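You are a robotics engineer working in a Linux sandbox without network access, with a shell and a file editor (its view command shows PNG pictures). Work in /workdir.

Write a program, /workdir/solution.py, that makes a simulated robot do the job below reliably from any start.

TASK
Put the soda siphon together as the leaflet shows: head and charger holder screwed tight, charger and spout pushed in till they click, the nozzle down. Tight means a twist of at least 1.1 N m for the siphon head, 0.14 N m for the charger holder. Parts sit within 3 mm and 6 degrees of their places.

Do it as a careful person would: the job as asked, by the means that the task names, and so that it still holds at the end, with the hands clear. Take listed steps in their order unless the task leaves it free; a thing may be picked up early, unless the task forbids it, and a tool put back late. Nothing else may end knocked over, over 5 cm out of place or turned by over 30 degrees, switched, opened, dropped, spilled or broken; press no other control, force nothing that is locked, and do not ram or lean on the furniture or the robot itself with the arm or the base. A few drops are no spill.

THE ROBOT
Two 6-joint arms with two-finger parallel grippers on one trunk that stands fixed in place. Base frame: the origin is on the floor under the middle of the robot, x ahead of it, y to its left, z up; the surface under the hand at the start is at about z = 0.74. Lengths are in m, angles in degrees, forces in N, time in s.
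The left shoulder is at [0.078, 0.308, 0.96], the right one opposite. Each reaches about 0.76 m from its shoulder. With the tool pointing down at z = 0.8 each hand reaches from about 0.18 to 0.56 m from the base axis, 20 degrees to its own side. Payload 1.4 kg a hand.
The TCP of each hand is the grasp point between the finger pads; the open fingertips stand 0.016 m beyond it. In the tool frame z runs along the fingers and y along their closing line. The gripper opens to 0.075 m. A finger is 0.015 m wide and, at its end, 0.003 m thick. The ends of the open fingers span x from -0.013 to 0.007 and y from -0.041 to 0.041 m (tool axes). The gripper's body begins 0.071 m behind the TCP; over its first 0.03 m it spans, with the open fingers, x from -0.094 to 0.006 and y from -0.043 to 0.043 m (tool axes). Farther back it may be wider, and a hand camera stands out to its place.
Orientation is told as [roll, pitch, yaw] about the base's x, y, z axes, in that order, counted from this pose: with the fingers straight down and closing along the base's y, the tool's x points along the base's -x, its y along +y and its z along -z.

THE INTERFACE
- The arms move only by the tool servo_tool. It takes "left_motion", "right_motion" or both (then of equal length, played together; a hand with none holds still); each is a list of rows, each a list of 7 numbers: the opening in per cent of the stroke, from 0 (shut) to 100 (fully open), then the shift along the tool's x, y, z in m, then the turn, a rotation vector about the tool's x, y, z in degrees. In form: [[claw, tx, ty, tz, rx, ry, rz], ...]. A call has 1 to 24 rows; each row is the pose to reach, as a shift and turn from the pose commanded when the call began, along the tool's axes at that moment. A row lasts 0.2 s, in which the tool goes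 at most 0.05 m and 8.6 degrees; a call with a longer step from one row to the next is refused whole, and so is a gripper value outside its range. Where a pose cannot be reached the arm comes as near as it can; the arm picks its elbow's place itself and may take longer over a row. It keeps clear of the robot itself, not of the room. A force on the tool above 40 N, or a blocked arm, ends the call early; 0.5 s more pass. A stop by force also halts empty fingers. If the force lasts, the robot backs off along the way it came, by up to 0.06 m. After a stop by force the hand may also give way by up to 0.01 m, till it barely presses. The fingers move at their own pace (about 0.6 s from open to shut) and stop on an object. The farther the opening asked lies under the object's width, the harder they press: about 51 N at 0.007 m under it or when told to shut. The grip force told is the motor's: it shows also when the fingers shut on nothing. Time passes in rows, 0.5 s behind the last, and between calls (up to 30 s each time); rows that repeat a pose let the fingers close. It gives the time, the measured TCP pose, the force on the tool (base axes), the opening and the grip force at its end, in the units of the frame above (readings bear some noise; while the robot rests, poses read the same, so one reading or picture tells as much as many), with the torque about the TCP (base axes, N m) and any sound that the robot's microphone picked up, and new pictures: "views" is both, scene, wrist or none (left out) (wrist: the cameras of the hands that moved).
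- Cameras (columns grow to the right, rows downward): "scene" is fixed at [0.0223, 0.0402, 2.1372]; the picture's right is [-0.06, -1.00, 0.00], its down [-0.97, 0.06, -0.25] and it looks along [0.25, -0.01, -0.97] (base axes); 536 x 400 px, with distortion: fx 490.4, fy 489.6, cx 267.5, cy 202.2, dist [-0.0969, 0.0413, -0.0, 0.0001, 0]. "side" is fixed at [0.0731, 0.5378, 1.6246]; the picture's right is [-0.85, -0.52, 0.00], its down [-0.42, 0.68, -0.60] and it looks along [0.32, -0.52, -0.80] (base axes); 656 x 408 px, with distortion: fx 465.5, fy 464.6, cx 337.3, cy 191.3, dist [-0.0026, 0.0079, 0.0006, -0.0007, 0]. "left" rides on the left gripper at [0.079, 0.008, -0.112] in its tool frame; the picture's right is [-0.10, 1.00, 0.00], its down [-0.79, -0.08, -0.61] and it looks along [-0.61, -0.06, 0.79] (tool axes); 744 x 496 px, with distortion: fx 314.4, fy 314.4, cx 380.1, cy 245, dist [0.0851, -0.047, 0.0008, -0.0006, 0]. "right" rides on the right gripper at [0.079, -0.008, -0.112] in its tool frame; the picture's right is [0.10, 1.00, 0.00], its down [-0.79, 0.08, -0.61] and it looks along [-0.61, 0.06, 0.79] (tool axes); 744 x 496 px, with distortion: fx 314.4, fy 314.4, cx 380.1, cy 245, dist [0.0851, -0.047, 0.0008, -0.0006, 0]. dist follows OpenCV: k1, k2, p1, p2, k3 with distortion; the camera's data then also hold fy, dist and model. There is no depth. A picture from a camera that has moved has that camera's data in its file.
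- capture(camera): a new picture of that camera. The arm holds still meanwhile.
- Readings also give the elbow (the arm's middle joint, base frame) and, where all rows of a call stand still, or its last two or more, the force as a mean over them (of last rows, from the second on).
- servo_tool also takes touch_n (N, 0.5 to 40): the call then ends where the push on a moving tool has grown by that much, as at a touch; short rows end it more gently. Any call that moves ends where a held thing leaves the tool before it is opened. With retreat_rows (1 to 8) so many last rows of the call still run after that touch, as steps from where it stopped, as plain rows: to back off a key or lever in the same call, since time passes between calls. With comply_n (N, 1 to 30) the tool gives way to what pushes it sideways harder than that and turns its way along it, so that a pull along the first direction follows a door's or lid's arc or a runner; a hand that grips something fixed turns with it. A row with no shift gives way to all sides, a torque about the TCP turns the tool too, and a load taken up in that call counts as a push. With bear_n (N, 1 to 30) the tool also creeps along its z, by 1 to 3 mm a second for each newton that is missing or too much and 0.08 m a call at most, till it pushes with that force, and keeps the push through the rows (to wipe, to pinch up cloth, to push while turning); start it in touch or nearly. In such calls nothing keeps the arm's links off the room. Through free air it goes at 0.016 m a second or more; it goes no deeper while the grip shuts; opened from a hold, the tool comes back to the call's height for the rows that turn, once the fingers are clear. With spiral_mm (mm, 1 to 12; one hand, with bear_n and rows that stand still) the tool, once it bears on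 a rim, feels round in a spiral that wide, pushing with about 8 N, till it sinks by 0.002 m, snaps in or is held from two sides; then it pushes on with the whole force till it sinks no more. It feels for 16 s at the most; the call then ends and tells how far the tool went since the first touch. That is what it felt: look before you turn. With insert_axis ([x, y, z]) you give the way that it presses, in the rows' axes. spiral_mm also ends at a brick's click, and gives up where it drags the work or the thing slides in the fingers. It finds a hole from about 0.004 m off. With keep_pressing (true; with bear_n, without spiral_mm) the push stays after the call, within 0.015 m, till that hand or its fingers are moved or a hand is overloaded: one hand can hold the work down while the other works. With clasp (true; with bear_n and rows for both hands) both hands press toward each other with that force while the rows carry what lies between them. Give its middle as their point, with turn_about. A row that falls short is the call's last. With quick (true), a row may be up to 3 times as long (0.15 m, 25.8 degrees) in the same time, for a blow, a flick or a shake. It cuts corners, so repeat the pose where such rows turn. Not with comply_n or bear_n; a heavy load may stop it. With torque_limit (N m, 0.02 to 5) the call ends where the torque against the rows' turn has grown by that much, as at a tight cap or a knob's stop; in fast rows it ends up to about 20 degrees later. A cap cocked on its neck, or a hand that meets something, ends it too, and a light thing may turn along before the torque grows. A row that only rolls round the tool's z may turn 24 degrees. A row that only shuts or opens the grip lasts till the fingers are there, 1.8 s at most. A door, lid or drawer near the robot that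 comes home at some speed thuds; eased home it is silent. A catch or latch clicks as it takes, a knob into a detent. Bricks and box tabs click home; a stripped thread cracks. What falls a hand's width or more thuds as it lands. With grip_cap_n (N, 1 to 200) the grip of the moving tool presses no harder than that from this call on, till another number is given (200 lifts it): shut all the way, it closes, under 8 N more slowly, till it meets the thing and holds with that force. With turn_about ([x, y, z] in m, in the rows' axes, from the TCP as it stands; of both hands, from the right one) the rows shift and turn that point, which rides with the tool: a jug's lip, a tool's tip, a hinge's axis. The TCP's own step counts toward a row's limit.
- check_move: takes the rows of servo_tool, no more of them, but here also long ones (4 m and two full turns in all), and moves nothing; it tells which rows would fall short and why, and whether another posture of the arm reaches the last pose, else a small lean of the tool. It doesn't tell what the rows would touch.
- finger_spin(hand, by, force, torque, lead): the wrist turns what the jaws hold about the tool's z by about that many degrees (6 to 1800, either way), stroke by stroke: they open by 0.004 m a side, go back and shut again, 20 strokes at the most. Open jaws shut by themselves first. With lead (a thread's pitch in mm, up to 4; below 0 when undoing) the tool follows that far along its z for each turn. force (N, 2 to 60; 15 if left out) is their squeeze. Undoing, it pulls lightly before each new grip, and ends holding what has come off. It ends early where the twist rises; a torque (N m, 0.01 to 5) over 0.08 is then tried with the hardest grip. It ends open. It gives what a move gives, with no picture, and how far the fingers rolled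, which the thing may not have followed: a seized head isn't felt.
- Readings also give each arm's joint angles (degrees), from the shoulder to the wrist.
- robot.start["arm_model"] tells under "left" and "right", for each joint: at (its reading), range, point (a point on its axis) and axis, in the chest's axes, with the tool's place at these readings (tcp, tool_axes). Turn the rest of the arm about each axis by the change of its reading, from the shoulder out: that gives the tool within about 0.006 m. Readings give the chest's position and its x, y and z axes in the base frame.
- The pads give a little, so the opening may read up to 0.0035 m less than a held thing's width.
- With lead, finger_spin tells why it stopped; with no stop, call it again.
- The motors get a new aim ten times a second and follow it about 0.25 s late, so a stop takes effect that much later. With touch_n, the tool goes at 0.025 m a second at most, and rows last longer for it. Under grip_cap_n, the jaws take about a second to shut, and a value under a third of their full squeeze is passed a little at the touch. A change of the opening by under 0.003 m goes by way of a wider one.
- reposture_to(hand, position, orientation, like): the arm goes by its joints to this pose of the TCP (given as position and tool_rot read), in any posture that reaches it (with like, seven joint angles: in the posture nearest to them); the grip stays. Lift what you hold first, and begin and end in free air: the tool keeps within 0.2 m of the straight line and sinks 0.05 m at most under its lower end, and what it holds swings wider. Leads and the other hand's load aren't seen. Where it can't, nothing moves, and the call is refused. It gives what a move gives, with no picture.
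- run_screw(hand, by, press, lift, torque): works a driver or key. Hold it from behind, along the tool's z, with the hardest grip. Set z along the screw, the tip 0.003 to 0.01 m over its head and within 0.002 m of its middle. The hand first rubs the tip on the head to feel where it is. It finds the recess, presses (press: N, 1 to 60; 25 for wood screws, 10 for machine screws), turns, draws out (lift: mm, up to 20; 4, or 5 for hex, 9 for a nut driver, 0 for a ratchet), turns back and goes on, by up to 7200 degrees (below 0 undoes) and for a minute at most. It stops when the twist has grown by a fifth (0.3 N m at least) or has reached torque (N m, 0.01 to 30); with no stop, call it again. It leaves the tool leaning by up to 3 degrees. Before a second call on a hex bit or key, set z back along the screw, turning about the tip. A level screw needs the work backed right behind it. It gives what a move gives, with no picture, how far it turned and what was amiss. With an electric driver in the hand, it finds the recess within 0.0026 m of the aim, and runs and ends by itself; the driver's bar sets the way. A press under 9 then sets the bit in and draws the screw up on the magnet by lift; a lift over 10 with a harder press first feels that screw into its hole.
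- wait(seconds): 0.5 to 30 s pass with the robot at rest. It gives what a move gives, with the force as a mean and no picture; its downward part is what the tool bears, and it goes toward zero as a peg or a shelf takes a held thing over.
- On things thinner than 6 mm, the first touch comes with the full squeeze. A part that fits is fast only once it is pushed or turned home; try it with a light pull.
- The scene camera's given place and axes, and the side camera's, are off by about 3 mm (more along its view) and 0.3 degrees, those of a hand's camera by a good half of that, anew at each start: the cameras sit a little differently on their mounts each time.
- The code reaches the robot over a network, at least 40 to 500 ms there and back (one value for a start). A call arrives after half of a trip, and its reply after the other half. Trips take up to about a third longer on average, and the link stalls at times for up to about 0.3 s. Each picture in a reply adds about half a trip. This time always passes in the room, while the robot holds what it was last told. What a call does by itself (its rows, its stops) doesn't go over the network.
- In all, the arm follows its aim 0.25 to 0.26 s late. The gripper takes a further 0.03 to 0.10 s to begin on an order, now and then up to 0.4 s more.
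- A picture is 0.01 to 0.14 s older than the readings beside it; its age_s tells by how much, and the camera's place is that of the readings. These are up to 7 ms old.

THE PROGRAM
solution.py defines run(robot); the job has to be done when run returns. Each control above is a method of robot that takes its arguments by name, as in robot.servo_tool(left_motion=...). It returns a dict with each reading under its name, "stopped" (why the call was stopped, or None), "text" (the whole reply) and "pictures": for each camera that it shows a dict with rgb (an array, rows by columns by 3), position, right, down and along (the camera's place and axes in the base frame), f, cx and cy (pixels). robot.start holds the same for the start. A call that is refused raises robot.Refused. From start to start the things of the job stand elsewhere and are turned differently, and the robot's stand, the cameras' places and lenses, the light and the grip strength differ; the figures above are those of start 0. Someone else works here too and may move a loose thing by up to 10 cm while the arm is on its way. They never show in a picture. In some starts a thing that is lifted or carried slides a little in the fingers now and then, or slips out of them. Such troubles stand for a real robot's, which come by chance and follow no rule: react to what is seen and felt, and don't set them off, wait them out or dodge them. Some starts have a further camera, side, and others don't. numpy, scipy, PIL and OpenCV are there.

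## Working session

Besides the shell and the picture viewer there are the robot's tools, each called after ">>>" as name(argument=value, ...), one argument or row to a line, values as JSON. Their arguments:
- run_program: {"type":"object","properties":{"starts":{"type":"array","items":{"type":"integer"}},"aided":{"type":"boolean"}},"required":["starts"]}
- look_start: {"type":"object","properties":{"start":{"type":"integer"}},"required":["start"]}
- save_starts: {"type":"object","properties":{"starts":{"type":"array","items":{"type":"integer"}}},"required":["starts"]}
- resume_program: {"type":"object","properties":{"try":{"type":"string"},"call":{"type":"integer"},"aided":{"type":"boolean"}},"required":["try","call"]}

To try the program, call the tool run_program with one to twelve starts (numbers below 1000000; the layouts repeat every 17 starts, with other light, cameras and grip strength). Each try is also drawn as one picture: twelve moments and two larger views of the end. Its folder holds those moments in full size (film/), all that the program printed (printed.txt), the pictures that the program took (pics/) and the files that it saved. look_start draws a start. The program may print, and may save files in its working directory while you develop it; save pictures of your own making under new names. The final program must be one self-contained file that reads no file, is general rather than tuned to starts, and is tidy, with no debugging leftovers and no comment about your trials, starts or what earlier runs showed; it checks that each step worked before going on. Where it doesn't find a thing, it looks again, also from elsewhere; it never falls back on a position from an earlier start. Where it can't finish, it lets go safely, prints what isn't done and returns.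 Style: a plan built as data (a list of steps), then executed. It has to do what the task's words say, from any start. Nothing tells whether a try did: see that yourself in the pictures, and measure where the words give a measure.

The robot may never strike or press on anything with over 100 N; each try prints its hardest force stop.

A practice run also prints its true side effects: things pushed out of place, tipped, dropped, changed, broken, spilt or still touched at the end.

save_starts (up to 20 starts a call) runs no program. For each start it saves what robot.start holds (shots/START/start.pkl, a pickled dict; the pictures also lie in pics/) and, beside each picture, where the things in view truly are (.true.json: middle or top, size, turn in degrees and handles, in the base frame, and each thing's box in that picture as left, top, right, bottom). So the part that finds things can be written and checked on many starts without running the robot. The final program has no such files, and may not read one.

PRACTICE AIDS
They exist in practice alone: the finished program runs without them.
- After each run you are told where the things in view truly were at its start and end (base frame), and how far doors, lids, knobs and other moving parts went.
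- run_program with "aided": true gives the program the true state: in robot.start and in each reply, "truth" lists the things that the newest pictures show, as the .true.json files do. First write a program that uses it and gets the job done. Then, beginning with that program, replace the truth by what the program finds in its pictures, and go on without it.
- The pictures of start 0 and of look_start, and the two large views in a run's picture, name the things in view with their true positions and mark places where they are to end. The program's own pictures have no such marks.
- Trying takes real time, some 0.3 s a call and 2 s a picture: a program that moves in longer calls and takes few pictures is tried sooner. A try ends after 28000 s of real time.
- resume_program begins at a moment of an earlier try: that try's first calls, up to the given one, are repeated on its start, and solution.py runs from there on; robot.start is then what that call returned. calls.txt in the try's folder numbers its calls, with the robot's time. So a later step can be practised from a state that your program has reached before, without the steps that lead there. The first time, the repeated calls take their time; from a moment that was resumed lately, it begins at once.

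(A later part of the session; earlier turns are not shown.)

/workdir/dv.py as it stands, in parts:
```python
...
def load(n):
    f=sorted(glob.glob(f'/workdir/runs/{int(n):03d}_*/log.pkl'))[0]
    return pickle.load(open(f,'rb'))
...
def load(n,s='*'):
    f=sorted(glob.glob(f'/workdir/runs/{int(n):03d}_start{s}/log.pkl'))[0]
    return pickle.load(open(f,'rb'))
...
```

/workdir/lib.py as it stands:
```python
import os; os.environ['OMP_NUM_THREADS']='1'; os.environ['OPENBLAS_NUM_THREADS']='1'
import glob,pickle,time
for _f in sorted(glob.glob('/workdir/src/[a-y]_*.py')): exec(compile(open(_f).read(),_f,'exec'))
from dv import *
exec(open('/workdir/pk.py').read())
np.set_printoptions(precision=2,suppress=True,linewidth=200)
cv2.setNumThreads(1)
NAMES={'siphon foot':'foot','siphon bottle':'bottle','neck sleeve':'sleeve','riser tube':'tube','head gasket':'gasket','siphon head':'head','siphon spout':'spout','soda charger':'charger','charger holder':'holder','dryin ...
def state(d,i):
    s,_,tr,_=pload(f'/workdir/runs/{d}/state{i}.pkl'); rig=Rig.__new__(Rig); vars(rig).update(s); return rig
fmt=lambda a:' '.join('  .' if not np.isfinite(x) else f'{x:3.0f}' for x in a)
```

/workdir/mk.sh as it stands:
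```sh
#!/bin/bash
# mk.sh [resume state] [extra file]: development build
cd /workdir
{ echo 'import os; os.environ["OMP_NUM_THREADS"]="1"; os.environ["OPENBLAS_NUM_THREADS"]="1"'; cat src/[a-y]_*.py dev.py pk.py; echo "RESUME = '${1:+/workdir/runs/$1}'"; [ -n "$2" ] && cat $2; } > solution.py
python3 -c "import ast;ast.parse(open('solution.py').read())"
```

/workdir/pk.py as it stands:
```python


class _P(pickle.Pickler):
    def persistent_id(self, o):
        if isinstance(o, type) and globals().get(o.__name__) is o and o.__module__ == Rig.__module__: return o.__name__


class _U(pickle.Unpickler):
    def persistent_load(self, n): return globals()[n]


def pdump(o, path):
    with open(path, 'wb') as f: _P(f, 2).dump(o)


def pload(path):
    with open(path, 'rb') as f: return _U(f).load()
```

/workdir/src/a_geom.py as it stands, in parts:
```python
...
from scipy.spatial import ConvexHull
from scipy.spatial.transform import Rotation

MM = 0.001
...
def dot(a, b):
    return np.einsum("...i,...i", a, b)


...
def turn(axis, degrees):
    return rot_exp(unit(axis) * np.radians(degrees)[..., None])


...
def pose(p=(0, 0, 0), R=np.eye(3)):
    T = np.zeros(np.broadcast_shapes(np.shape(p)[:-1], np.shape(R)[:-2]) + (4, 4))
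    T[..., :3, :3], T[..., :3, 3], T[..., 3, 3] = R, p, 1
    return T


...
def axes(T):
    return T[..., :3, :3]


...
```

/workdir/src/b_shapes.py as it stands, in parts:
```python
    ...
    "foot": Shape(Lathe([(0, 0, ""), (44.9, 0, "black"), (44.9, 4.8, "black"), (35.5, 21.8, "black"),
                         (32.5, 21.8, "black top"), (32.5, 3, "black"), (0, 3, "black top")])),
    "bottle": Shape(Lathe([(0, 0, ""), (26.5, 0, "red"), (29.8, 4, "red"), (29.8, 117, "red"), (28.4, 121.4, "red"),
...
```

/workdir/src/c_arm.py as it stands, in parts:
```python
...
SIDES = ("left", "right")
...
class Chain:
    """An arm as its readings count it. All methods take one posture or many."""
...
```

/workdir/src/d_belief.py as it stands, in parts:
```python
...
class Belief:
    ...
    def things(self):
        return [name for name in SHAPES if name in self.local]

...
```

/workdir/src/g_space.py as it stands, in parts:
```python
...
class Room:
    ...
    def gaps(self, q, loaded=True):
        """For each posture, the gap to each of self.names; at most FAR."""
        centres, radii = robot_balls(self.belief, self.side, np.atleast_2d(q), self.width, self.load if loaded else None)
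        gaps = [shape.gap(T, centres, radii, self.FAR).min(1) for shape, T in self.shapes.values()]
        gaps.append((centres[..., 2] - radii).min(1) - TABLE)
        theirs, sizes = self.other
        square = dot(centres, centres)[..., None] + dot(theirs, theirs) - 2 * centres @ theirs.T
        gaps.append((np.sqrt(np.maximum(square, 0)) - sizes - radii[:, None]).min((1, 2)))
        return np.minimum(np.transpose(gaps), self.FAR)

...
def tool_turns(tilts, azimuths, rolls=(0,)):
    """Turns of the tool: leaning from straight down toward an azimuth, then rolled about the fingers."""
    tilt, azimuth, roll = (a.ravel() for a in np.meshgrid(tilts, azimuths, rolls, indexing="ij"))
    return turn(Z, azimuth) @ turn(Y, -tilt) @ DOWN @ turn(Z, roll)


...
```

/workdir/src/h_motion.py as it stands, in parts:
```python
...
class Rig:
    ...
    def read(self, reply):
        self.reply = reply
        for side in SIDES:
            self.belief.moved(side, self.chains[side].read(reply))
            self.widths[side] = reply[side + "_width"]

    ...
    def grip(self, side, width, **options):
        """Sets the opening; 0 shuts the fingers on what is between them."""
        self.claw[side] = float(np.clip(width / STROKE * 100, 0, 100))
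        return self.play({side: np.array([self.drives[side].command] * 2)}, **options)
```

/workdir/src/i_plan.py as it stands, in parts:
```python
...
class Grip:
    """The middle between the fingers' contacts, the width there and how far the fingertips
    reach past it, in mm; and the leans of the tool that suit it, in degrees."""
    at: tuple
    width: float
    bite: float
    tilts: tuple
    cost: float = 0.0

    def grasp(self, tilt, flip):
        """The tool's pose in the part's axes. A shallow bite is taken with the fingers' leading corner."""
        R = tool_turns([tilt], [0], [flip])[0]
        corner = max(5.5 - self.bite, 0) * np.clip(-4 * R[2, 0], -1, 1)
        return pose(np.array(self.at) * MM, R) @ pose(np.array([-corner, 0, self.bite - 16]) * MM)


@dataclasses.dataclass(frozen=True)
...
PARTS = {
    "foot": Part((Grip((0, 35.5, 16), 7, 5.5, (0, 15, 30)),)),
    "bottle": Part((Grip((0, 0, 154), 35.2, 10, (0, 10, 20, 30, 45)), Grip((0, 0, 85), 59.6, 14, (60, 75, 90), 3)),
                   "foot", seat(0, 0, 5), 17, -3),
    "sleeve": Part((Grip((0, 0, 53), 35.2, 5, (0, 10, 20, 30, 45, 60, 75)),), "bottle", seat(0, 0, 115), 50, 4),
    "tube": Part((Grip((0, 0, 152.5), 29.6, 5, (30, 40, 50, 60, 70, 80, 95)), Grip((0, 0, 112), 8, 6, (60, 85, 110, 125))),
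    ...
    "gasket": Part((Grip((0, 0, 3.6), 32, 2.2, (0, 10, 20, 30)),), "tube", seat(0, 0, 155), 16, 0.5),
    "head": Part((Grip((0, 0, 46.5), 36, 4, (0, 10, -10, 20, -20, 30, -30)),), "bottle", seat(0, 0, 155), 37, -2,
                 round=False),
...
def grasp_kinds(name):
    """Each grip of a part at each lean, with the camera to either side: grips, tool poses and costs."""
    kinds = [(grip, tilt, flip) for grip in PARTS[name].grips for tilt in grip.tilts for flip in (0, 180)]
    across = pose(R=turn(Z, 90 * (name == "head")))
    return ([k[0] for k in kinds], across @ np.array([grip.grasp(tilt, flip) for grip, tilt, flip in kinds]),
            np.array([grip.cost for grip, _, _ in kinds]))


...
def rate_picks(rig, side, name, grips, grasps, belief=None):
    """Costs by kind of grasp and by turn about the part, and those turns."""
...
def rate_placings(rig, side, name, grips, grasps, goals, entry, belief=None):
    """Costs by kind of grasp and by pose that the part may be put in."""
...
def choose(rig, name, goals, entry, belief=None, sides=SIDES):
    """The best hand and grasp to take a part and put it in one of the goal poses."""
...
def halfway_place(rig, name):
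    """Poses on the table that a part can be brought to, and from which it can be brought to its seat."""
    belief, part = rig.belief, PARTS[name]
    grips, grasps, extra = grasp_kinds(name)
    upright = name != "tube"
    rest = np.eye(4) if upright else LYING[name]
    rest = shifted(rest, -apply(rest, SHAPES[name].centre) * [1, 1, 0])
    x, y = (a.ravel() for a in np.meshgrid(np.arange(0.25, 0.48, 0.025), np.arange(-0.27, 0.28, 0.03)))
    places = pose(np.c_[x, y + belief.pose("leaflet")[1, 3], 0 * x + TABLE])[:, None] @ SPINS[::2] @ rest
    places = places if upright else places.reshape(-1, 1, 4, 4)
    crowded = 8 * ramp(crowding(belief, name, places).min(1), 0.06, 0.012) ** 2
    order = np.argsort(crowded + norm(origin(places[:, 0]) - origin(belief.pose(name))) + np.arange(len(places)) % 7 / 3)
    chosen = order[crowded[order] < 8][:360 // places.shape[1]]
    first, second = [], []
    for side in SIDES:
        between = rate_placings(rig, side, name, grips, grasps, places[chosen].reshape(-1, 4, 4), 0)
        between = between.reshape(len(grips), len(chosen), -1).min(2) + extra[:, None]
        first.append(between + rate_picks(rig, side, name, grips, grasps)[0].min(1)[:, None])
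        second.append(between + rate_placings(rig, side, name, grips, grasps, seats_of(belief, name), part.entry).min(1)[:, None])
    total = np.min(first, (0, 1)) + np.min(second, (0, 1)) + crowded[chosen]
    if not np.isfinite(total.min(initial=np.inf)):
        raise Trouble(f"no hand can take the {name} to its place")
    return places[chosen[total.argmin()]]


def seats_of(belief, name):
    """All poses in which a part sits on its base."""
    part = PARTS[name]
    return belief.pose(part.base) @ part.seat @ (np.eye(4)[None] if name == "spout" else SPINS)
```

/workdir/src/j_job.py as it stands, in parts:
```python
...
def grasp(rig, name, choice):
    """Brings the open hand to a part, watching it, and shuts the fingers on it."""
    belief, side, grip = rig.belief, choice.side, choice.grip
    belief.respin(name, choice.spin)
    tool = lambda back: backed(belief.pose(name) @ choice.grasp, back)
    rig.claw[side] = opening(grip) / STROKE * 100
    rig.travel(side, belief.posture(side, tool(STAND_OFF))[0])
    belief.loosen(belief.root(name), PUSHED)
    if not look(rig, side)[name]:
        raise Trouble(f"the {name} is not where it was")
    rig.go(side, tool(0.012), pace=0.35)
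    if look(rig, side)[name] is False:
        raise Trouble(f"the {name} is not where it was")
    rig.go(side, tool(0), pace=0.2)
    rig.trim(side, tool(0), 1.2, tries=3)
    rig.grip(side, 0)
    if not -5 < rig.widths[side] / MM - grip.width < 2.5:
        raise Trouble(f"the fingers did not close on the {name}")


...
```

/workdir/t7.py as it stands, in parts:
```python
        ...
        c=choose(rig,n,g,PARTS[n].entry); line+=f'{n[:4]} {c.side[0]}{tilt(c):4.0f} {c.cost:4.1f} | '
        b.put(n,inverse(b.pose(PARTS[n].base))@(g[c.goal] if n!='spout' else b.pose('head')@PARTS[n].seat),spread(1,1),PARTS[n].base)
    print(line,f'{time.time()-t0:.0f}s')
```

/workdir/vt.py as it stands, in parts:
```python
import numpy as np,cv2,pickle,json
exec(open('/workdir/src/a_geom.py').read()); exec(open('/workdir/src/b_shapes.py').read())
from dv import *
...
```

```bash
cd /workdir && ls runs/013_start4 runs/013_start4/film runs/008_start9 start0/pics; cat runs/008_start9/log.txt | cut -c1-210 | sed -n 20,140p
```

```text
runs/008_start9:
calls.txt
film
film.png
log.txt
pics
printed.txt
solution.py
state0.pkl
state1.pkl
state2.pkl
state3.pkl
state4.pkl
v022.jpg
v022.pkl
v024.jpg
v024.pkl
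v032.jpg
v032.pkl
v034.jpg
v034.pkl
v043.jpg
v043.pkl
v046.jpg
v046.pkl
v048.jpg
v048.pkl
v054.jpg
v054.pkl
v057.jpg
v057.pkl
v063.jpg
v063.pkl
v069.jpg
v069.pkl
v075.jpg
v075.pkl
v077.jpg
v077.pkl
v079.jpg
v079.pkl
v082.jpg
v082.pkl
v087.jpg
v087.pkl
v089.jpg
v089.pkl
v097.jpg
v097.pkl
v100.jpg
v100.pkl
v106.jpg
v106.pkl
v112.jpg
v112.pkl
v118.jpg
v118.pkl
v124.jpg
v124.pkl
v126.jpg
v126.pkl
v128.jpg
v128.pkl
v131.jpg
v131.pkl

runs/013_start4:
calls.pkl
calls.txt
film
film.png
log.txt
pics
printed.txt
solution.py
state0.pkl
state1.pkl
v023.jpg
v023.pkl
v025.jpg
v025.pkl

runs/013_start4/film:
00_0s.png
01_6s.png
02_13s.png
03_13s.png
04_19s.png
05_26s.png
06_31s.png
07_54s.png
08_61s.png
09_61s.png
10_66s.png
11_66s.png

start0/pics:
000_left.json
000_left.png
000_right.json
000_right.png
000_scene.json
000_scene.png
000_side.json
000_side.png
 #24 LOOK l left+0.45/1 gask+0.50/2 foot+0.73/2 bloc+0.81/2 tube+0.60/1 slee+0.57/1 char+0.50/1 spou+0.47/1
 #25 48s servo l n3 p[373.8 -42.5 766.7] F[-0.7  1.5  2.2] T[0.07, -0.03, 0.04] w27.0/0   
 #26 50s servo l n2 p[373.4 -42.4 765.4] F[-1.7  2.3  1.6] T[0.05, -0.06, -0.01] w27.0/0   
 #27 50s servo l n2 p[374.4 -43.2 766.1] F[ 3.1 -1.4 -0.4] T[0.04, 0.0, -0.03] w27.0/0   
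 #28 52s servo l n2 p[373.3 -42.5 766.4] F[-3.   3.2 -1. ] T[-0.01, -0.06, -0.07] w27.0/0   
 #29 53s servo l n2 p[378.  -47.3 770.5] F[ 0.7 -0.1 -0.1] T[0.07, 0.02, -0.02] w27.0/0   
   go miss [ 5.  -3.8  4.1] 1.1deg
 #30 54s servo l n2 p[378.3 -47.2 771.3] F[ 3.9 -0.7  2.2] T[0.12, -0.07, 0.01] w8.4/58   
 #31 56s servo l n5 p[370.9 -39.7 795.5] F[ 0.8 -0.3 -3.7] T[0.0, -0.06, -0.04] w7.1/58   
   go miss [ -7.4   7.6 -20.9] 3.2deg
 #32 LOOK l left+0.40/2 gask+0.61/1 foot+0.46/3 bloc+0.81/2 tube+0.65/1 slee+0.69/2 char+0.57/1
     foot in hand [  0.1 -36.5  27.3] ax [ -0.1   3.3 -57.2]
 #33 58s servo l n6 p[332.3  -5.8 787.3] F[ 6.1 -5.6 -1.9] T[0.02, 0.11, 0.05] w7.1/58   
 #34 LOOK l left+0.39/2 gask+0.55/1 foot+0.72/4 bloc+0.77/1 tube+0.67/0 slee+0.69/1 char+0.53/0 spou+0.58/1
     foot in hand [  0.7 -36.2  26.8] ax [ -1.1   9.1 -56.6]
 #35 60s servo l n5 p[332.6 -13.6 784.9] F[-3.8  7.3  0.8] T[-0.06, 0.02, -0.02] w7.1/58   
 #36 61s servo l n2 p[330.  -10.7 777.3] F[-4.6  4.8  0.1] T[-0.06, 0.01, 0.05] w7.1/57   
 #37 62s servo l n2 p[333.4 -13.4 776.9] F[-5.4  3.9  1.4] T[0.09, -0.01, 0.01] w7.1/58   
 #38 63s servo l n2 p[327.8  -6.5 774.2] F[-1.3  2.2  2.2] T[0.0, -0.04, 0.06] w7.1/59   
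 #39 64s servo l n2 p[332.  -11.6 774.8] F[-5.2  6.6  0. ] T[0.04, -0.01, -0.04] w7.1/58   
   go miss [ 0.6 -1.  -1.4] 0.4deg
 #40 65s servo l n2 p[332.7 -12.4 773.2] F[-2.3  0.6  2.5] T[0.07, -0.06, 0.08] w7.1/58   
   go miss [ 1.3 -1.8  2. ] 0.4deg
 #41 66s servo l n2 p[332.8 -12.3 773.2] F[-1.3  0.8  2.8] T[0.01, -0.01, 0.04] w19.0/0   
 #42 68s servo l n5 p[332.  -17.2 806.6] F[ 0.3  1.6 -3.2] T[-0.01, -0.04, -0.04] w19.0/0   
   go miss [ 2.3  0.7 -6.1] 0.6deg
 #43 LOOK l left+0.60/1 gask+0.53/0 foot+0.71/1 bloc+0.81/1 tube+0.61/0 slee+0.67/1 char+0.59/1 spou+0.50/0
    foot on None [321.9 -42.9 740. ] tilt 0.0 yaw 0 true [0.31, -0.056, 0.751] z[0.74, 0.762] tilt 0 yaw -176.0
== step 2 fit ['bottle'] after call 43 real 74s cpu 19
 #44 70s servo l n2 p[334.8 -19.  849.5] F[ 0.2  0.3 -1.3] T[-0.01, -0.11, -0.01] w54.8/0   
 #45 74s servo l n18 p[432.2 247.8 958.2] F[ 5.3 -2.9  1.9] T[0.05, -0.1, 0.06] w54.8/0   
 #46 LOOK l left+0.49/1 bott+0.50/2 gask+0.55/1 foot+0.72/1 tube+0.51/1 slee+0.59/1 char+0.57/1 head+0.58/1
 #47 76s servo l n5 p[431.9 248.8 914.4] F[1.3 0.4 2.2] T[0.03, 0.04, -0.05] w54.8/0   
   go miss [-0.7  1.4  2.4] 0.3deg
 #48 LOOK l left+0.55/1 bott+0.46/1 foot+0.81/2 tube+0.55/1 slee+0.61/1 char+0.56/2 head+0.55/1
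 #49 78s servo l n3 p[433.2 246.4 901. ] F[0.8 1.3 2.8] T[-0.07, 0.1, -0.05] w54.8/0   
 #50 79s servo l n2 p[433.3 246.4 900.5] F[0.  0.4 2.2] T[-0.04, 0.08, 0.09] w54.8/0   
 #51 80s servo l n2 p[433.  246.9 900.2] F[0.1 0.1 1.4] T[-0.1, -0.04, 0.06] w54.8/0   
   go miss [ 0.1 -0.5  0.2] 0.3deg
 #52 81s servo l n2 p[432.9 246.7 900.1] F[-3.   0.1  2.7] T[-0.13, -0.06, 0.01] w34.9/58   
 #53 83s servo l n7 p[429.9 247.6 932.4] F[-0.2 -1.4 -5.8] T[0.0, -0.03, 0.02] w34.9/58   
   go miss [ -2.9   0.8 -12.8] 1.7deg
 #54 LOOK l left+0.43/1 bott+0.46/1 gask+0.64/1 foot+0.75/1 tube+0.57/0 slee+0.73/0 char+0.57/0 head+0.55/1
     bottle in hand [  1.2  -0.5 159.5] ax [ -0.1   0.2 -57.3] to seat [103.6 293.2  29.9] 1.9deg sd [18.5  6.6  1. ]
 #55 87s servo l n11 p[ 315.6  -37.3 1018.9] F[-3.2  5.4 -6.2] T[0.0, -0.1, 0.02] w34.9/58   
 #56 88s servo l n4 p[322.7 -43.4 944.8] F[-4.3  5.3 -4. ] T[0.0, 0.13, 0.07] w34.9/58   
 #57 LOOK l left+0.16/0 bott+0.44/1 foot+0.72/0 bloc+0.72/1 slee+0.65/1 hold+0.51/1 spou+0.41/0
     bottle in hand [  1.4  -0.6 159.1] ax [ -0.1   0.2 -57.3] to seat [ 2.4 -0.2 42.9] 0.5deg sd [0.8 0.7 0.9]
 #58 90s servo l n3 p[324.2 -43.9 927.8] F[-0.2  2.2  0.1] T[-0.01, 0.12, -0.02] w34.9/58   
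 #59 91s servo l n2 p[322.8 -43.5 923.5] F[ 3.4 -4.4 -2.7] T[0.01, 0.01, -0.03] w34.9/58   
 #60 92s servo l n2 p[322.3 -43.2 923.8] F[ 0.   3.  -4.6] T[-0.02, -0.03, 0.04] w34.9/58   
 #61 93s servo l n2 p[321.7 -43.9 924.8] F[-0.6  2.1 -4.8] T[0.0, -0.06, 0.02] w34.9/58   
 #62 94s servo l n2 p[319.7 -44.2 922.6] F[ 4.3 -4.6 -1.4] T[0.04, 0.02, 0.07] w34.9/58   
   go miss [-1.  -0.  -2.5] 0.3deg
 #63 LOOK l left+0.17/0 bott+0.49/0 foot+0.69/2 bloc+0.73/2 slee+0.59/1
     bottle in hand [  1.4  -0.5 159. ] ax [ -0.1   0.1 -57.3] to seat [-0.1  1.6 20.1] 0.3deg sd [0.6 0.5 0.8]
 #64 95s servo l n2 p[321.6 -44.4 925.5] F[-0.9  2.1 -4.9] T[-0.01, -0.02, -0.05] w34.9/58   
 #65 96s servo l n2 p[320.7 -44.9 924.9] F[ 2.1 -2.8 -2. ] T[0.01, -0.02, -0.07] w34.9/59   
 #66 98s servo l n2 p[321.2 -44.4 924.9] F[ 0.6 -0.5 -3.1] T[-0.03, -0.06, -0.04] w34.9/58   
 #67 98s servo l n2 p[321.2 -44.4 925. ] F[ 0.5 -0.2 -2.8] T[0.04, -0.04, -0.04] w34.9/58   
 #68 100s servo l n2 p[321.1 -44.5 925.1] F[ 1.9 -2.  -2.5] T[0.01, -0.04, -0.05] w34.9/58   
   go miss [ 0.7 -0.1  0. ] 0.2deg
 #69 LOOK l left+0.18/0 bott+0.49/0 foot+0.70/1 bloc+0.73/2 slee+0.61/1 hold+0.52/1 spou+0.39/0
     bottle in hand [  1.4  -0.5 159. ] ax [ -0.1   0.1 -57.3] to seat [ 1.  -0.2 22.9] 0.2deg sd [0.5 0.5 0.7]
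 #70 101s servo l n2 p[321.4 -44.4 924.9] F[ 1.4 -3.2 -1.9] T[0.0, -0.02, -0.03] w34.9/58   
 #71 102s servo l n2 p[320.6 -44.7 925. ] F[ 2.8 -2.6 -1.9] T[0.01, -0.05, -0.06] w34.9/58   
 #72 103s servo l n2 p[321.4 -44.  925.1] F[ 2.8 -5.1 -0.6] T[0.04, -0.04, -0.01] w34.9/58   
 #73 104s servo l n2 p[319.6 -43.5 922.8] F[ 3.2 -5.4 -2. ] T[0.06, 0.01, 0.0] w34.9/58   
 #74 105s servo l n2 p[320.5 -44.3 924.5] F[-0.8  2.7 -5.9] T[-0.03, -0.03, 0.03] w34.9/58   
   go miss [ 0.   0.  -0.5] 0.2deg
 #75 LOOK l left+0.17/0 bott+0.49/0 foot+0.70/1 bloc+0.73/0 slee+0.61/1 hold+0.52/1 spou+0.34/0
     bottle in hand [  1.4  -0.5 159. ] ax [ -0.1   0.1 -57.3] to seat [ 0.4  0.3 22.5] 0.2deg sd [0.4 0.4 0.6]
 #76 107s servo l n5 p[321.6 -44.1 914.4] F[ 0.9 -1.1 -0.1] T[0.07, -0.04, -0.03] w34.9/58   
   go miss [1.2 0.1 1.4] 0.2deg
 #77 LOOK l left+0.17/0 bott+0.48/0 foot+0.72/2 bloc+0.73/3 slee+0.60/1
     bottle in hand [  1.4  -0.5 159. ] ax [ -0.1   0.1 -57.3] to seat [ 1.1 -0.5 12.6] 0.2deg sd [0.4 0.4 0.6]
 #78 109s servo l n3 p[320.5 -43.3 904.8] F[ 1.4 -3.   4.4] T[0.06, 0.22, -0.07] w34.9/58   
   go miss [-0.1  0.8  5.8] 0.2deg
 #79 LOOK l left+0.18/0 bott+0.49/1 foot+0.71/0 bloc+0.74/1 slee+0.61/1
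     bottle in hand [  1.5  -0.5 159. ] ax [ -0.1   0.1 -57.3] to seat [0.3 0.8 3. ] 0.2deg sd [0.4 0.4 0.6]
 #80 110s servo l n2 p[322.1 -45.8 904.6] F[-1.1  2.1  0.4] T[0.01, 0.05, -0.06] w47.1/0   
 #81 112s servo l n6 p[321.8 -46.3 947.3] F[-0.6  0.7 -2.9] T[-0.06, -0.01, -0.03] w47.1/0   
   go miss [ 0.2 -0.9  2.7] 0.1deg
 #82 LOOK l left+0.17/0 bott+0.49/0 foot+0.72/0 bloc+0.72/1 slee+0.62/1 hold+0.42/0 spou+0.43/1
    foot on None [321.7 -43.5 740. ] tilt 0.0 yaw 0 true [0.31, -0.056, 0.751] z[0.74, 0.762] tilt 0 yaw -176.0
    bottle on foot [0.5 0.9 5.3] tilt 0.4 yaw -45 true [0.31, -0.055, 0.827] z[0.745, 0.91] tilt 0 yaw 42.0
== step 3 fit ['sleeve'] after call 82 real 124s cpu 22
 #83 118s servo l n24 p[ 296.   320.3 1011.5] F[ 3.8 -0.6  2.5] T[0.06, 0.06, -0.02] w47.1/0   
 #84 120s servo l n6 p[ 249.5  350.4 1006.5] F[ 3.4 -0.2  3.2] T[0.08, 0.06, -0.07] w47.1/0   
 #85 122s servo r n7 p[ 378.9 -254.3  998.8] F[-5.6 -0.8 -4.1] T[0.02, -0.02, 0.06] w55.0/0   
 #86 126s servo r n14 p[359.   74.7 863.4] F[-6.4 -8.3 -1. ] T[-0.02, 0.12, 0.07] w55.0/0   
 #87 LOOK r righ+0.54/1 bott+0.48/2 gask+0.49/1 foot+0.60/1 tube+0.69/0 slee+0.61/1 char+0.52/0
 #88 128s servo r n5 p[360.   76.5 815.5] F[-1.3  0.6  1.5] T[-0.1, 0.0, -0.04] w55.0/0   
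   go miss [-1.9  3.4 -0.2] 0.2deg
 #89 LOOK r righ+0.59/1 bott?0.35/2 gask+0.50/2 foot+0.64/2 tube+0.68/0 slee+0.50/2
 #90 129s servo r n3 p[363.9  73.8 804.4] F[-1.   0.7  2.1] T[-0.07, 0.05, -0.06] w55.0/0   
 #91 130s servo r n2 p[362.3  70.7 802. ] F[-1.3 -0.2  1.7] T[0.03, -0.11, -0.04] w55.0/0   
 #92 131s servo r n2 p[362.8  69.3 798.9] F[ 4.7  6.  -1.5] T[-0.07, 0.0, -0.07] w55.0/0   
 #93 132s servo r n2 p[364.   71.8 800.4] F[-0.3 -1.4 -3. ] T[-0.01, -0.04, -0.03] w55.0/0   
 #94 133s servo r n2 p[365.3  73.5 803.8] F[-1.2 -1.3 -3.1] T[0.04, -0.05, -0.06] w55.0/0   
   go miss [ 1.8  1.1 -0.1] 0.2deg
 #95 135s servo r n2 p[365.2  73.3 804.2] F[-0.4 -1.3  0.2] T[0.0, -0.08, 0.01] w33.6/58   
 #96 137s servo r n5 p[366.7  74.7 843.3] F[-0.1 -0.7 -3.6] T[0.03, -0.07, -0.06] w33.6/59   
   go miss [ 1.4  1.5 -5.8] 0.2deg
 #97 LOOK r righ+0.54/1 bott+0.48/1 foot+0.61/1 slee+0.48/1 char+0.56/1 head+0.42/1
     sleeve in hand [10.5  0.9 64.1] ax [-10.   -0.8 -56.4] to seat [-48.6 116.  -81.6] 0.6deg sd [10.1  4.2  0.8]
 #98 141s servo r n15 p[ 354.4   -6.4 1077.7] F[ 1.3  0.8 -1.8] T[0.04, -0.1, -0.07] w33.6/58   
 #99 142s servo r n5 p[322.6 -43.2 998.1] F[-1.  -0.6  0.2] T[0.02, -0.07, -0.07] w33.6/58   
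 #100 LOOK r righ+0.61/1 bott+0.51/1 gask+0.63/1 foot+0.76/1 tube+0.59/0 slee+0.44/0 head+0.51/1
     sleeve in hand [11.   0.2 63.8] ax [-10.3  -0.2 -56.4] to seat [ 4.8  2.5 73.4] 1.1deg sd [0.6 0.8 0.9]
 #101 144s servo r n4 p[320.8 -43.7 979.2] F[6.3 4.5 2.4] T[-0.12, 0.01, 0.05] w33.6/58   
 #102 145s servo r n2 p[319.3 -42.2 977.4] F[4.2 4.9 2.4] T[-0.09, -0.01, -0.07] w33.6/58   
 #103 146s servo r n2 p[320.3 -42.3 977.4] F[ 1.1  0.5 -2. ] T[0.0, 0.08, 0.03] w33.6/58   
 #104 147s servo r n2 p[320.7 -42.8 977.6] F[ 1.4  0.5 -2.8] T[0.03, -0.01, 0.08] w33.6/58   
 #105 148s servo r n2 p[320.7 -42.7 977.8] F[-0.6 -0.9 -3.1] T[-0.04, -0.08, 0.01] w33.6/58   
   go miss [ 1.   0.  -1.1] 0.1deg
 #106 LOOK r righ+0.56/1 bott+0.48/1 gask+0.57/0 foot+0.72/1 tube+0.52/0 slee+0.45/0 head+0.44/1
     sleeve in hand [11.1  0.2 63.7] ax [-10.3  -0.2 -56.4] to seat [ 1.   0.5 53. ] 0.1deg sd [0.4 0.6 0.8]
 #107 150s servo r n2 p[320.1 -43.6 977.4] F[5.1 4.2 2. ] T[0.02, -0.07, 0.06] w33.6/58   
 #108 151s servo r n2 p[320.2 -43.6 977.6] F[-1.6 -0.8 -3.2] T[0.07, -0.08, -0.08] w33.6/58   
 #109 152s servo r n2 p[321.3 -42.5 978.8] F[-0.2 -0.4 -3.3] T[-0.06, 0.0, -0.07] w33.6/58   
```

View /workdir/start0/pics/000_side.png

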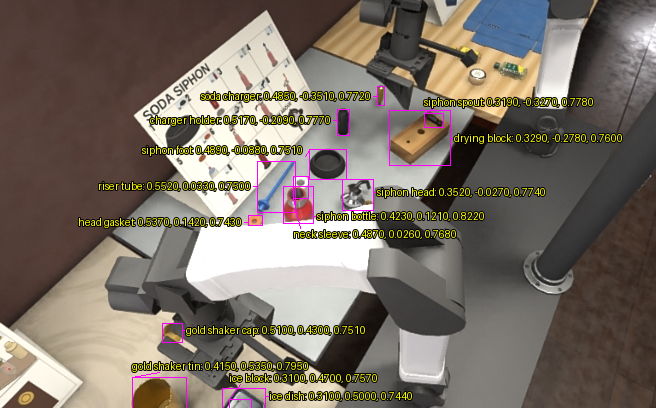

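```bash
cd /workdir && cat t8.py; python3 - <<'E'
from lib import *
import cProfile,pstats
st=pickle.load(open('shots/0/start.pkl','rb'))
print(np.degrees(Chain(st,'right').limits).T, np.degrees(Chain(st,'left').limits).T)
rig=state('008_start9',4)
b=rig.belief
print(b.things())
pr=cProfile.Profile(); pr.enable()
c=choose(rig,'gasket',seats_of(b,'sleeve'),16)
pr.disable()
pstats.Stats(pr).sort_stats('tottime').print_stats(12)
E
```

```text
from t7 import *
tl=(20,30,40,50,60,70,80,90,100,110)
PARTS['tube']=dataclasses.replace(PARTS['tube'],grips=(Grip((0,0,152.5),29.6,5,tl),))
grips,grasps,extra=grasp_kinds('tube')
f=lambda a:' '.join('  .' if not np.isfinite(x) else f'{x:3.0f}' for x in a)
print('      ',f(np.array(tl)),' | ',f(np.array(tl)))
for s in range(17):
    rig=true_belief(s); b=rig.belief
    for n in ('foot','bottle','sleeve'): b.forget(n)
    for h in SIDES:
        p=rate_picks(rig,h,'tube',grips,grasps)[0].min(1)
        if np.isfinite(p).any(): print(f'{s:2d} {h[0]}  ',f(p[::2]),' | ',f(p[1::2]),(apply(b.pose('tube'),(0,0,.152))[:2]*100).round(),round(np.degrees(np.arctan2(*(-b.pose('tube')[1::-1,2])))))
rig=true_belief(0); b=rig.belief
for n in MARKS: b.forget(n)
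for x,y in [(0.26,0),(0.32,0),(0.38,0),(0.44,0),(0.32,-0.08),(0.38,-0.08),(0.32,0.08),(0.38,0.08)]:
    b.put('bottle',pose((x,y,TABLE+.003)),spread(1,1)); b.put('sleeve',PARTS['sleeve'].seat,spread(1,1),'bottle')
    p=rate_placings(rig,'right','tube',grips,grasps,seats_of(b,'tube'),150).min(1); print('place ',f(p[::2]),' | ',f(p[1::2]),x,y)
[[-148.  -88.    2.  -88.    2. -118.]
 [ 173.  118.  175.   88.  178.  118.]] [[-148.  -88.    2.  -88.    2. -118.]
 [ 173.  118.  175.   88.  178.  118.]]
['foot', 'bottle', 'sleeve', 'tube', 'gasket', 'head', 'spout', 'charger', 'holder', 'block', 'leaflet']
         16347 function calls (16285 primitive calls) in 1.962 seconds

   Ordered by: internal time
   List reduced from 196 to 12 due to restriction <12>

   ncalls  tottime  percall  cumtime  percall filename:lineno(function)
        4    1.608    0.402    1.888    0.472 /workdir/src/g_space.py:60(gaps)
      254    0.080    0.000    0.080    0.000 {method 'reduce' of 'numpy.ufunc' objects}
       26    0.066    0.003    0.109    0.004 /workdir/src/a_geom.py:194(distance)
      639    0.035    0.000    0.035    0.000 {built-in method numpy._core._multiarray_umath.c_einsum}
       50    0.029    0.001    0.257    0.005 /workdir/src/a_geom.py:296(gap)
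       39    0.025    0.001    0.083    0.002 /workdir/src/a_geom.py:264(distance)
       40    0.018    0.000    0.027    0.001 /workdir/src/c_arm.py:33(frames)
      257    0.012    0.000    0.012    0.000 /workdir/src/a_geom.py:76(rotate)
      143    0.011    0.000    0.013    0.000 /workdir/src/a_geom.py:85(apply)
      167    0.007    0.000    0.007    0.000 /workdir/src/a_geom.py:23(cross)
      359    0.005    0.000    0.029    0.000 /workdir/src/a_geom.py:27(norm)
       50    0.005    0.000    0.005    0.000 {method 'nonzero' of 'numpy.ndarray' objects}
```

```bash
cd /workdir && python3 - <<'E'
import re
def sub(f,a,b):
    s=open(f).read(); assert s.count(a)==1,(f,a,s.count(a)); open(f,'w').write(s.replace(a,b))
sub('src/g_space.py','''        square = dot(centres, centres)[..., None] + dot(theirs, theirs) - 2 * centres @ theirs.T
        gaps.append((np.sqrt(np.maximum(square, 0)) - sizes - radii[:, None]).min((1, 2)))
''','''        reach = (radii + self.FAR)[:, None]
        near = ((centres > (theirs.T - sizes).min(1) - reach) & (centres < (theirs.T + sizes).max(1) + reach)).all(-1)
        apart = np.full(near.shape, np.inf)
        apart[near] = (cdist(centres[near], theirs) - sizes).min(1)
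        gaps.append((apart - radii).min(1))
''')
sub('src/a_geom.py','from scipy.spatial.transform','from scipy.spatial.distance import cdist\nfrom scipy.spatial.transform')
sub('src/b_shapes.py','(32.5, 3, "black"), (0, 3, "black top")','(32.5, 5, "black"), (0, 5, "black top")')
sub('src/i_plan.py','''    cost: float = 0.0

    def grasp(self, tilt, flip):
        """The tool's pose in the part's axes. A shallow bite is taken with the fingers' leading corner."""
        R = tool_turns([tilt], [0], [flip])[0]
        corner = max(5.5 - self.bite, 0) * np.clip(-4 * R[2, 0], -1, 1)
        return pose(np.array(self.at) * MM, R) @''','''    cost: float = 0.0
    slant: float = 0.0
    yaw: float = 0.0

    def grasp(self, tilt, flip):
        """The tool's pose in the part's axes. A shallow bite is taken with the fingers' leading corner."""
        R = tool_turns([tilt], [0], [flip])[0]
        corner = max(5.5 - self.bite, 0) * np.clip(-4 * R[2, 0], -1, 1)
        return pose(np.array(self.at) * MM, turn(Z, self.yaw) @ turn(X, self.slant) @ R) @''')
sub('src/i_plan.py','Grip((0, 35.5, 16), 7, 5.5, (0, 15, 30))','Grip((0, 35.6, 16), 8.5, 4.5, (0, 15, 30), slant=14)')
sub('src/i_plan.py','(0, 10, -10, 20, -20, 30, -30)),)','(0, 10, -10, 20, -20, 30, -30), yaw=90),)')
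sub('src/i_plan.py','''    across = pose(R=turn(Z, 90 * (name == "head")))
    return ([k[0] for k in kinds], across @ np.array(''','''    return ([k[0] for k in kinds], np.array(''')
sub('src/i_plan.py','''    first, second = [], []
    for side in SIDES:
        between = rate_placings(rig, side, name, grips, grasps, places[chosen].reshape(-1, 4, 4), 0)
        between = between.reshape(len(grips), len(chosen), -1).min(2) + extra[:, None]
        first.append(between + rate_picks(rig, side, name, grips, grasps)[0].min(1)[:, None])
        second.append(between + rate_placings(rig, side, name, grips, grasps, seats_of(belief, name), part.entry).min(1)[:, None])
    total = np.min(first, (0, 1)) + np.min(second, (0, 1)) + crowded[chosen]
''','''    total = crowded[chosen]
    for far_end in (lambda side: rate_picks(rig, side, name, grips, grasps)[0],
                    lambda side: rate_placings(rig, side, name, grips, grasps, seats_of(belief, name), part.entry)):
        best = np.full(len(chosen), np.inf)
        for side in SIDES:
            cost = far_end(side).min(1) + extra
            for kind in np.argsort(cost)[:min(3, np.isfinite(cost).sum())]:
                here = rate_placings(rig, side, name, [grips[kind]], grasps[[kind]], places[chosen].reshape(-1, 4, 4), 0)
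                best = np.minimum(best, cost[kind] + here.reshape(len(chosen), -1).min(1))
        total = total + best
''')
sub('src/j_job.py','- grip.width < 2.5','- grip.width < 3.5')
sub('t7.py',"(g[c.goal] if n!='spout' else b.pose('head')@PARTS[n].seat)","(b.pose(PARTS[n].base)@PARTS[n].seat)")
E
python3 - <<'E'
from lib import *
rig=state('008_start9',4)
b=rig.belief
t=time.time(); c=choose(rig,'gasket',seats_of(b,'sleeve'),16); print(time.time()-t)
t=time.time(); p=halfway_place(rig,'tube'); print(time.time()-t,p)
E
python3 t7.py 0.32 -0.02
```

```text
0.2424018383026123
1.3956050872802734 [[[ 0.03  0.87  0.5   0.26]
  [-0.06  0.5  -0.86  0.29]
  [-1.    0.    0.07  0.74]
  [ 0.    0.    0.    1.  ]]]
 0 bott l  -0  0.2 | slee l  20  1.3 | tube l -60  3.7 | gask l  10  0.7 | head l  -0  inf | spou r  15  1.0 | char r  20  1.3 | hold r  30  2.0 |  2s
 1 bott l  -0  0.0 | slee r -10 15.9 | tube r  30  1.3 | gask l  10  0.7 | head r  20  1.3 | spou r -15  1.0 | char r  60  8.4 | hold r  30  2.0 |  3s
 2 bott r  -0  0.0 | slee r  10  0.7 | tube r -70 14.1 | gask l  10  0.7 | head r  20  1.3 | spou r  15  1.0 | char r  20  1.3 | hold r  30  2.0 |  2s
 3 bott l  -0  0.0 | slee r -10  1.2 | tube l  30  inf | gask l  10  0.7 | head r -20  1.3 | spou r  15  1.0 | char r  20  1.3 | hold r  30  2.0 |  2s
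 4 bott l  10  1.0 | slee l -10  3.8 | tube r -60  2.9 | gask r  10  0.7 | head r  20  1.3 | spou r  15  1.0 | char l -30  4.1 | hold r -30  3.8 |  3s
 5 bott l  20  1.3 | slee r  10  0.8 | tube l -60  7.3 | gask r  10  0.7 | head l  -0  inf | spou r  15  1.0 | char r -20  2.9 | hold r  30  2.0 |  2s
 6 bott l  -0  0.0 | slee r  10  0.7 | tube r  80  4.0 | gask l  10  0.7 | head r  20  1.3 | spou r -15  1.0 | char r  20  1.3 | hold r  30  2.0 |  2s
 7 bott l  -0  0.3 | slee r  10  0.7 | tube l  30  inf | gask r  -0  1.3 | head l  -0  inf | spou r  15  1.0 | char r  20  1.3 | hold r  30  2.2 |  2s
 8 bott l  10  1.1 | slee r  10  0.7 | tube r  80  2.9 | gask r  10  0.7 | head r  20  1.3 | spou r  15  1.0 | char r  20  1.3 | hold r  30  2.0 |  2s
 9 bott l  -0  0.0 | slee r  10  0.8 | tube l  30  inf | gask r  10  0.7 | head r  20  1.3 | spou r  15  1.0 | char r  20  1.3 | hold r  30  2.0 |  2s
10 bott l -10  0.9 | slee l  20  1.3 | tube r -60  2.9 | gask l  10  0.7 | head r  20  1.3 | spou r  15  1.0 | char r  20  1.3 | hold r  30  2.0 |  3s
11 bott l  -0  0.0 | slee r -20  2.1 | tube r -50  2.9 | gask l  10  0.7 | head r  20  1.3 | spou r -15  1.1 | char r  20  1.3 | hold r  30  2.0 |  3s
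12 bott l  -0  0.0 | slee l  20  1.3 | tube r -60 10.3 | gask l -30  2.2 | head r  20  1.3 | spou r  15  1.0 | char l -45  5.2 | hold r  30  2.0 |  3s
13 bott l  -0  0.0 | slee r  10  0.7 | tube r -60  3.0 | gask r  10  0.7 | head r  20  1.3 | spou r  15  1.0 | char r -20  3.2 | hold l  -0  inf |  2s
14 bott l  10  0.7 | slee l  -0  inf | tube r -70  2.9 | gask l  10  0.7 | head r  20  1.3 | spou r -15  1.0 | char r  20  1.3 | hold r  30  2.0 |  2s
15 bott l  -0  0.0 | slee r -10  1.5 | tube r  80 13.6 | gask l -30  2.2 | head r -10  1.8 | spou r  15  1.0 | char r  20  1.4 | hold l  60  4.5 |  2s
16 bott r  -0  0.0 | slee r  10  0.8 | tube r -50  2.9 | gask l  -0  inf | head r  20  1.3 | spou r  15  1.0 | char l  20  1.5 | hold r  30  2.0 |  2s
```

```bash
cd /workdir && ./mk.sh && echo ok
```

```text
ok
```

>>> run_program(
  starts=[6,10,9],
  aided=true,
)

```text
start 6: the program ran to its end; ended at 77 s after 40 calls; force stops 0; side effects: none; picture: runs/014_start6/film.png
truly, at the start (base frame, m): siphon foot middle [0.455, 0.031, 0.751], turned 145.0 degrees; siphon bottle middle [0.417, 0.171, 0.822], turned 57.0 degrees; neck sleeve middle [0.276, 0.137, 0.768], turned -176.0 degrees; riser tube middle [0.282, -0.057, 0.75], turned 32.0 degrees; head gasket middle [0.476, 0.332, 0.743], turned -158.0 degrees; siphon head middle [0.345, -0.35, 0.774], turned -166.0 degrees; siphon spout middle [0.432, -0.193, 0.778], turned -80.0 degrees; soda charger middle [0.494, -0.269, 0.772], turned 72.0 degrees; charger holder middle [0.504, -0.117, 0.777], turned 13.0 degrees; drying block middle [0.421, -0.145, 0.76], turned -80.0 degrees; leaflet middle [0.64, 0.007, 0.873], turned -89.0 degrees; gold strainer lid middle [0.365, 0.48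, 0.764], turned -90.0 degrees
truly, at the end (base frame, m): siphon foot middle [0.357, 0.03, 0.751], turned -158.0 degrees; siphon bottle middle [0.417, 0.171, 0.822], turned 57.0 degrees; neck sleeve middle [0.276, 0.137, 0.768], turned -176.0 degrees; riser tube middle [0.282, -0.057, 0.75], turned 32.0 degrees; head gasket middle [0.476, 0.332, 0.743], turned -158.0 degrees; siphon head middle [0.345, -0.35, 0.774], turned -166.0 degrees; siphon spout middle [0.432, -0.193, 0.778], turned -80.0 degrees; soda charger middle [0.494, -0.269, 0.772], turned 72.0 degrees; charger holder middle [0.504, -0.117, 0.777], turned 13.0 degrees; leaflet middle [0.64, 0.007, 0.873], turned -89.0 degrees; garnish tin middle [0.245, -0.54, 0.752], turned -90.0 degrees; gold strainer lid middle [0.365, 0.48, 0.764], turned -90.0 degrees; drying block middle [0.421, -0.145, 0.76], turned -80.0 degrees; gold shaker cap middle [0.46, 0.48, 0.751], turned -90.0 degrees; syrup flask middle [0.316, -0.625, 0.751], turned -93.0 degrees; gin flask middle [0.176, -0.624, 0.751], turned -86.0 degrees
FAILED 2 fit ['bottle'] Trouble('the bottle is not where it was')

start 10: the program ran to its end; ended at 324 s after 216 calls; force stops 0; side effects: siphon head on the floor; picture: runs/014_start10/film.png
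truly, at the start (base frame, m): siphon foot middle [0.361, 0.085, 0.751], turned 22.0 degrees; siphon bottle middle [0.492, 0.141, 0.822], turned 92.0 degrees; neck sleeve middle [0.396, 0.19, 0.768], turned -155.0 degrees; riser tube middle [0.495, 0.04, 0.75], turned -43.0 degrees; head gasket middle [0.44, 0.304, 0.743], turned 43.0 degrees; siphon head middle [0.47, -0.118, 0.774], turned -6.0 degrees; siphon spout middle [0.362, -0.187, 0.778], turned -63.0 degrees; soda charger middle [0.443, -0.287, 0.772], turned -155.0 degrees; charger holder middle [0.531, -0.214, 0.777], turned 125.0 degrees; garnish tin middle [0.245, -0.49, 0.752], turned -90.0 degrees; syrup flask middle [0.316, -0.575, 0.751], turned -93.0 degrees; gin flask middle [0.176, -0.574, 0.751], turned -86.0 degrees; blue pizza box inner wall middle [0.245, -0.684, 0.741], turned to 0.0 degrees (shut 90.0, open 0.0); drying block middle [0.337, -0.143, 0.76], turned -63.0 degrees; blue pizza box wall top middle [0.245, -0.712, 0.741], turned to -0.0 degrees (shut 90.0, open 0.0); leaflet middle [0.641, 0.037, 0.873], turned -90.0 degrees
truly, at the end (base frame, m): siphon foot middle [0.289, 0.023, 0.751], turned 125.0 degrees; siphon bottle middle [0.307, 0.122, 0.777], turned 42.0 degrees; neck sleeve middle [0.311, 0.183, 0.761], turned 179.0 degrees; riser tube middle [0.182, 0.109, 0.05], turned 176.0 degrees; head gasket middle [0.289, 0.006, 0.756], turned 178.0 degrees; siphon head middle [0.422, 0.208, 0.028], turned -139.0 degrees; siphon spout middle [0.362, -0.187, 0.778], turned -63.0 degrees; soda charger middle [0.443, -0.287, 0.772], turned -155.0 degrees; charger holder middle [0.531, -0.214, 0.777], turned 125.0 degrees; drying block middle [0.337, -0.143, 0.76], turned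 -63.0 degrees; gold strainer lid middle [0.365, 0.53, 0.764], turned -90.0 degrees; ice block middle [0.26, 0.57, 0.757], turned -96.0 degrees; ice dish middle [0.26, 0.6, 0.744], turned -90.0 degrees; gold shaker cap middle [0.46, 0.53, 0.751], turned -90.0 degrees; ice block middle [0.26, 0.63, 0.757], turned -82.0 degrees; gold shaker tin middle [0.365, 0.635, 0.795], turned -90.0 degrees
truly, parts that move: blue pizza box inner wall turns from 90 (shut) to 0 (open) degrees: 0 at the start, 0 to 0 on the way, 0 at the end; blue pizza box wall top turns from 90 (shut) to 0 (open) degrees: -0 at the start, -0 to -0 on the way, -0 at the end

start 9: the program ran to its end; ended at 298 s after 208 calls; force stops 0; side effects: siphon foot on the floor; siphon riser on the floor; siphon head on the floor; picture: runs/014_start9/film.png
truly, at the start (base frame, m): siphon foot middle [0.353, -0.092, 0.751], turned -178.0 degrees; siphon bottle middle [0.427, 0.233, 0.822], turned 85.0 degrees; neck sleeve middle [0.356, 0.059, 0.768], turned 2.0 degrees; riser tube middle [0.474, 0.074, 0.75], turned 96.0 degrees; head gasket middle [0.452, 0.011, 0.743], turned -97.0 degrees; siphon head middle [0.501, -0.13, 0.774], turned -139.0 degrees; siphon spout middle [0.392, -0.32, 0.778], turned -90.0 degrees; soda charger middle [0.494, -0.406, 0.772], turned 161.0 degrees; charger holder middle [0.327, -0.415, 0.777], turned 116.0 degrees; ice block middle [0.31, 0.47, 0.757], turned -96.0 degrees; drying block middle [0.39, -0.27, 0.76], turned -90.0 degrees; gold strainer lid middle [0.415, 0.43, 0.764], turned -90.0 degrees; ice dish middle [0.31, 0.5, 0.744], turned -90.0 degrees; ice block middle [0.31, 0.53, 0.757], turned -82.0 degrees; gold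 shaker tin middle [0.415, 0.535, 0.795], turned -90.0 degrees; gold shaker cap middle [0.51, 0.43, 0.751], turned -90.0 degrees
truly, at the end (base frame, m): siphon foot middle [0.198, -0.314, 0.011], turned 118.0 degrees; siphon bottle middle [0.121, -0.186, 0.075], turned -62.0 degrees; neck sleeve middle [0.414, 0.038, 0.756], turned 144.0 degrees; riser tube middle [0.092, -0.136, 0.056], turned -60.0 degrees; head gasket middle [0.323, -0.014, 0.743], turned 48.0 degrees; siphon head middle [-0.419, -0.846, 0.028], turned -126.0 degrees; siphon spout middle [0.392, -0.32, 0.778], turned -90.0 degrees; soda charger middle [0.494, -0.406, 0.772], turned 161.0 degrees; charger holder middle [0.327, -0.415, 0.777], turned 116.0 degrees; ice block middle [0.31, 0.47, 0.757], turned -96.0 degrees; gold strainer lid middle [0.415, 0.43, 0.764], turned -90.0 degrees; ice dish middle [0.31, 0.5, 0.744], turned -90.0 degrees; ice block middle [0.31, 0.53, 0.757], turned -82.0 degrees; drying block middle [0.39, -0.27, 0.76], turned -90.0 degrees; gold shaker tin middle [0.415, 0.535, 0.795], turned -90.0 degrees; gold shaker cap middle [0.51, 0.43, 0.751], turned -90.0 degrees
```

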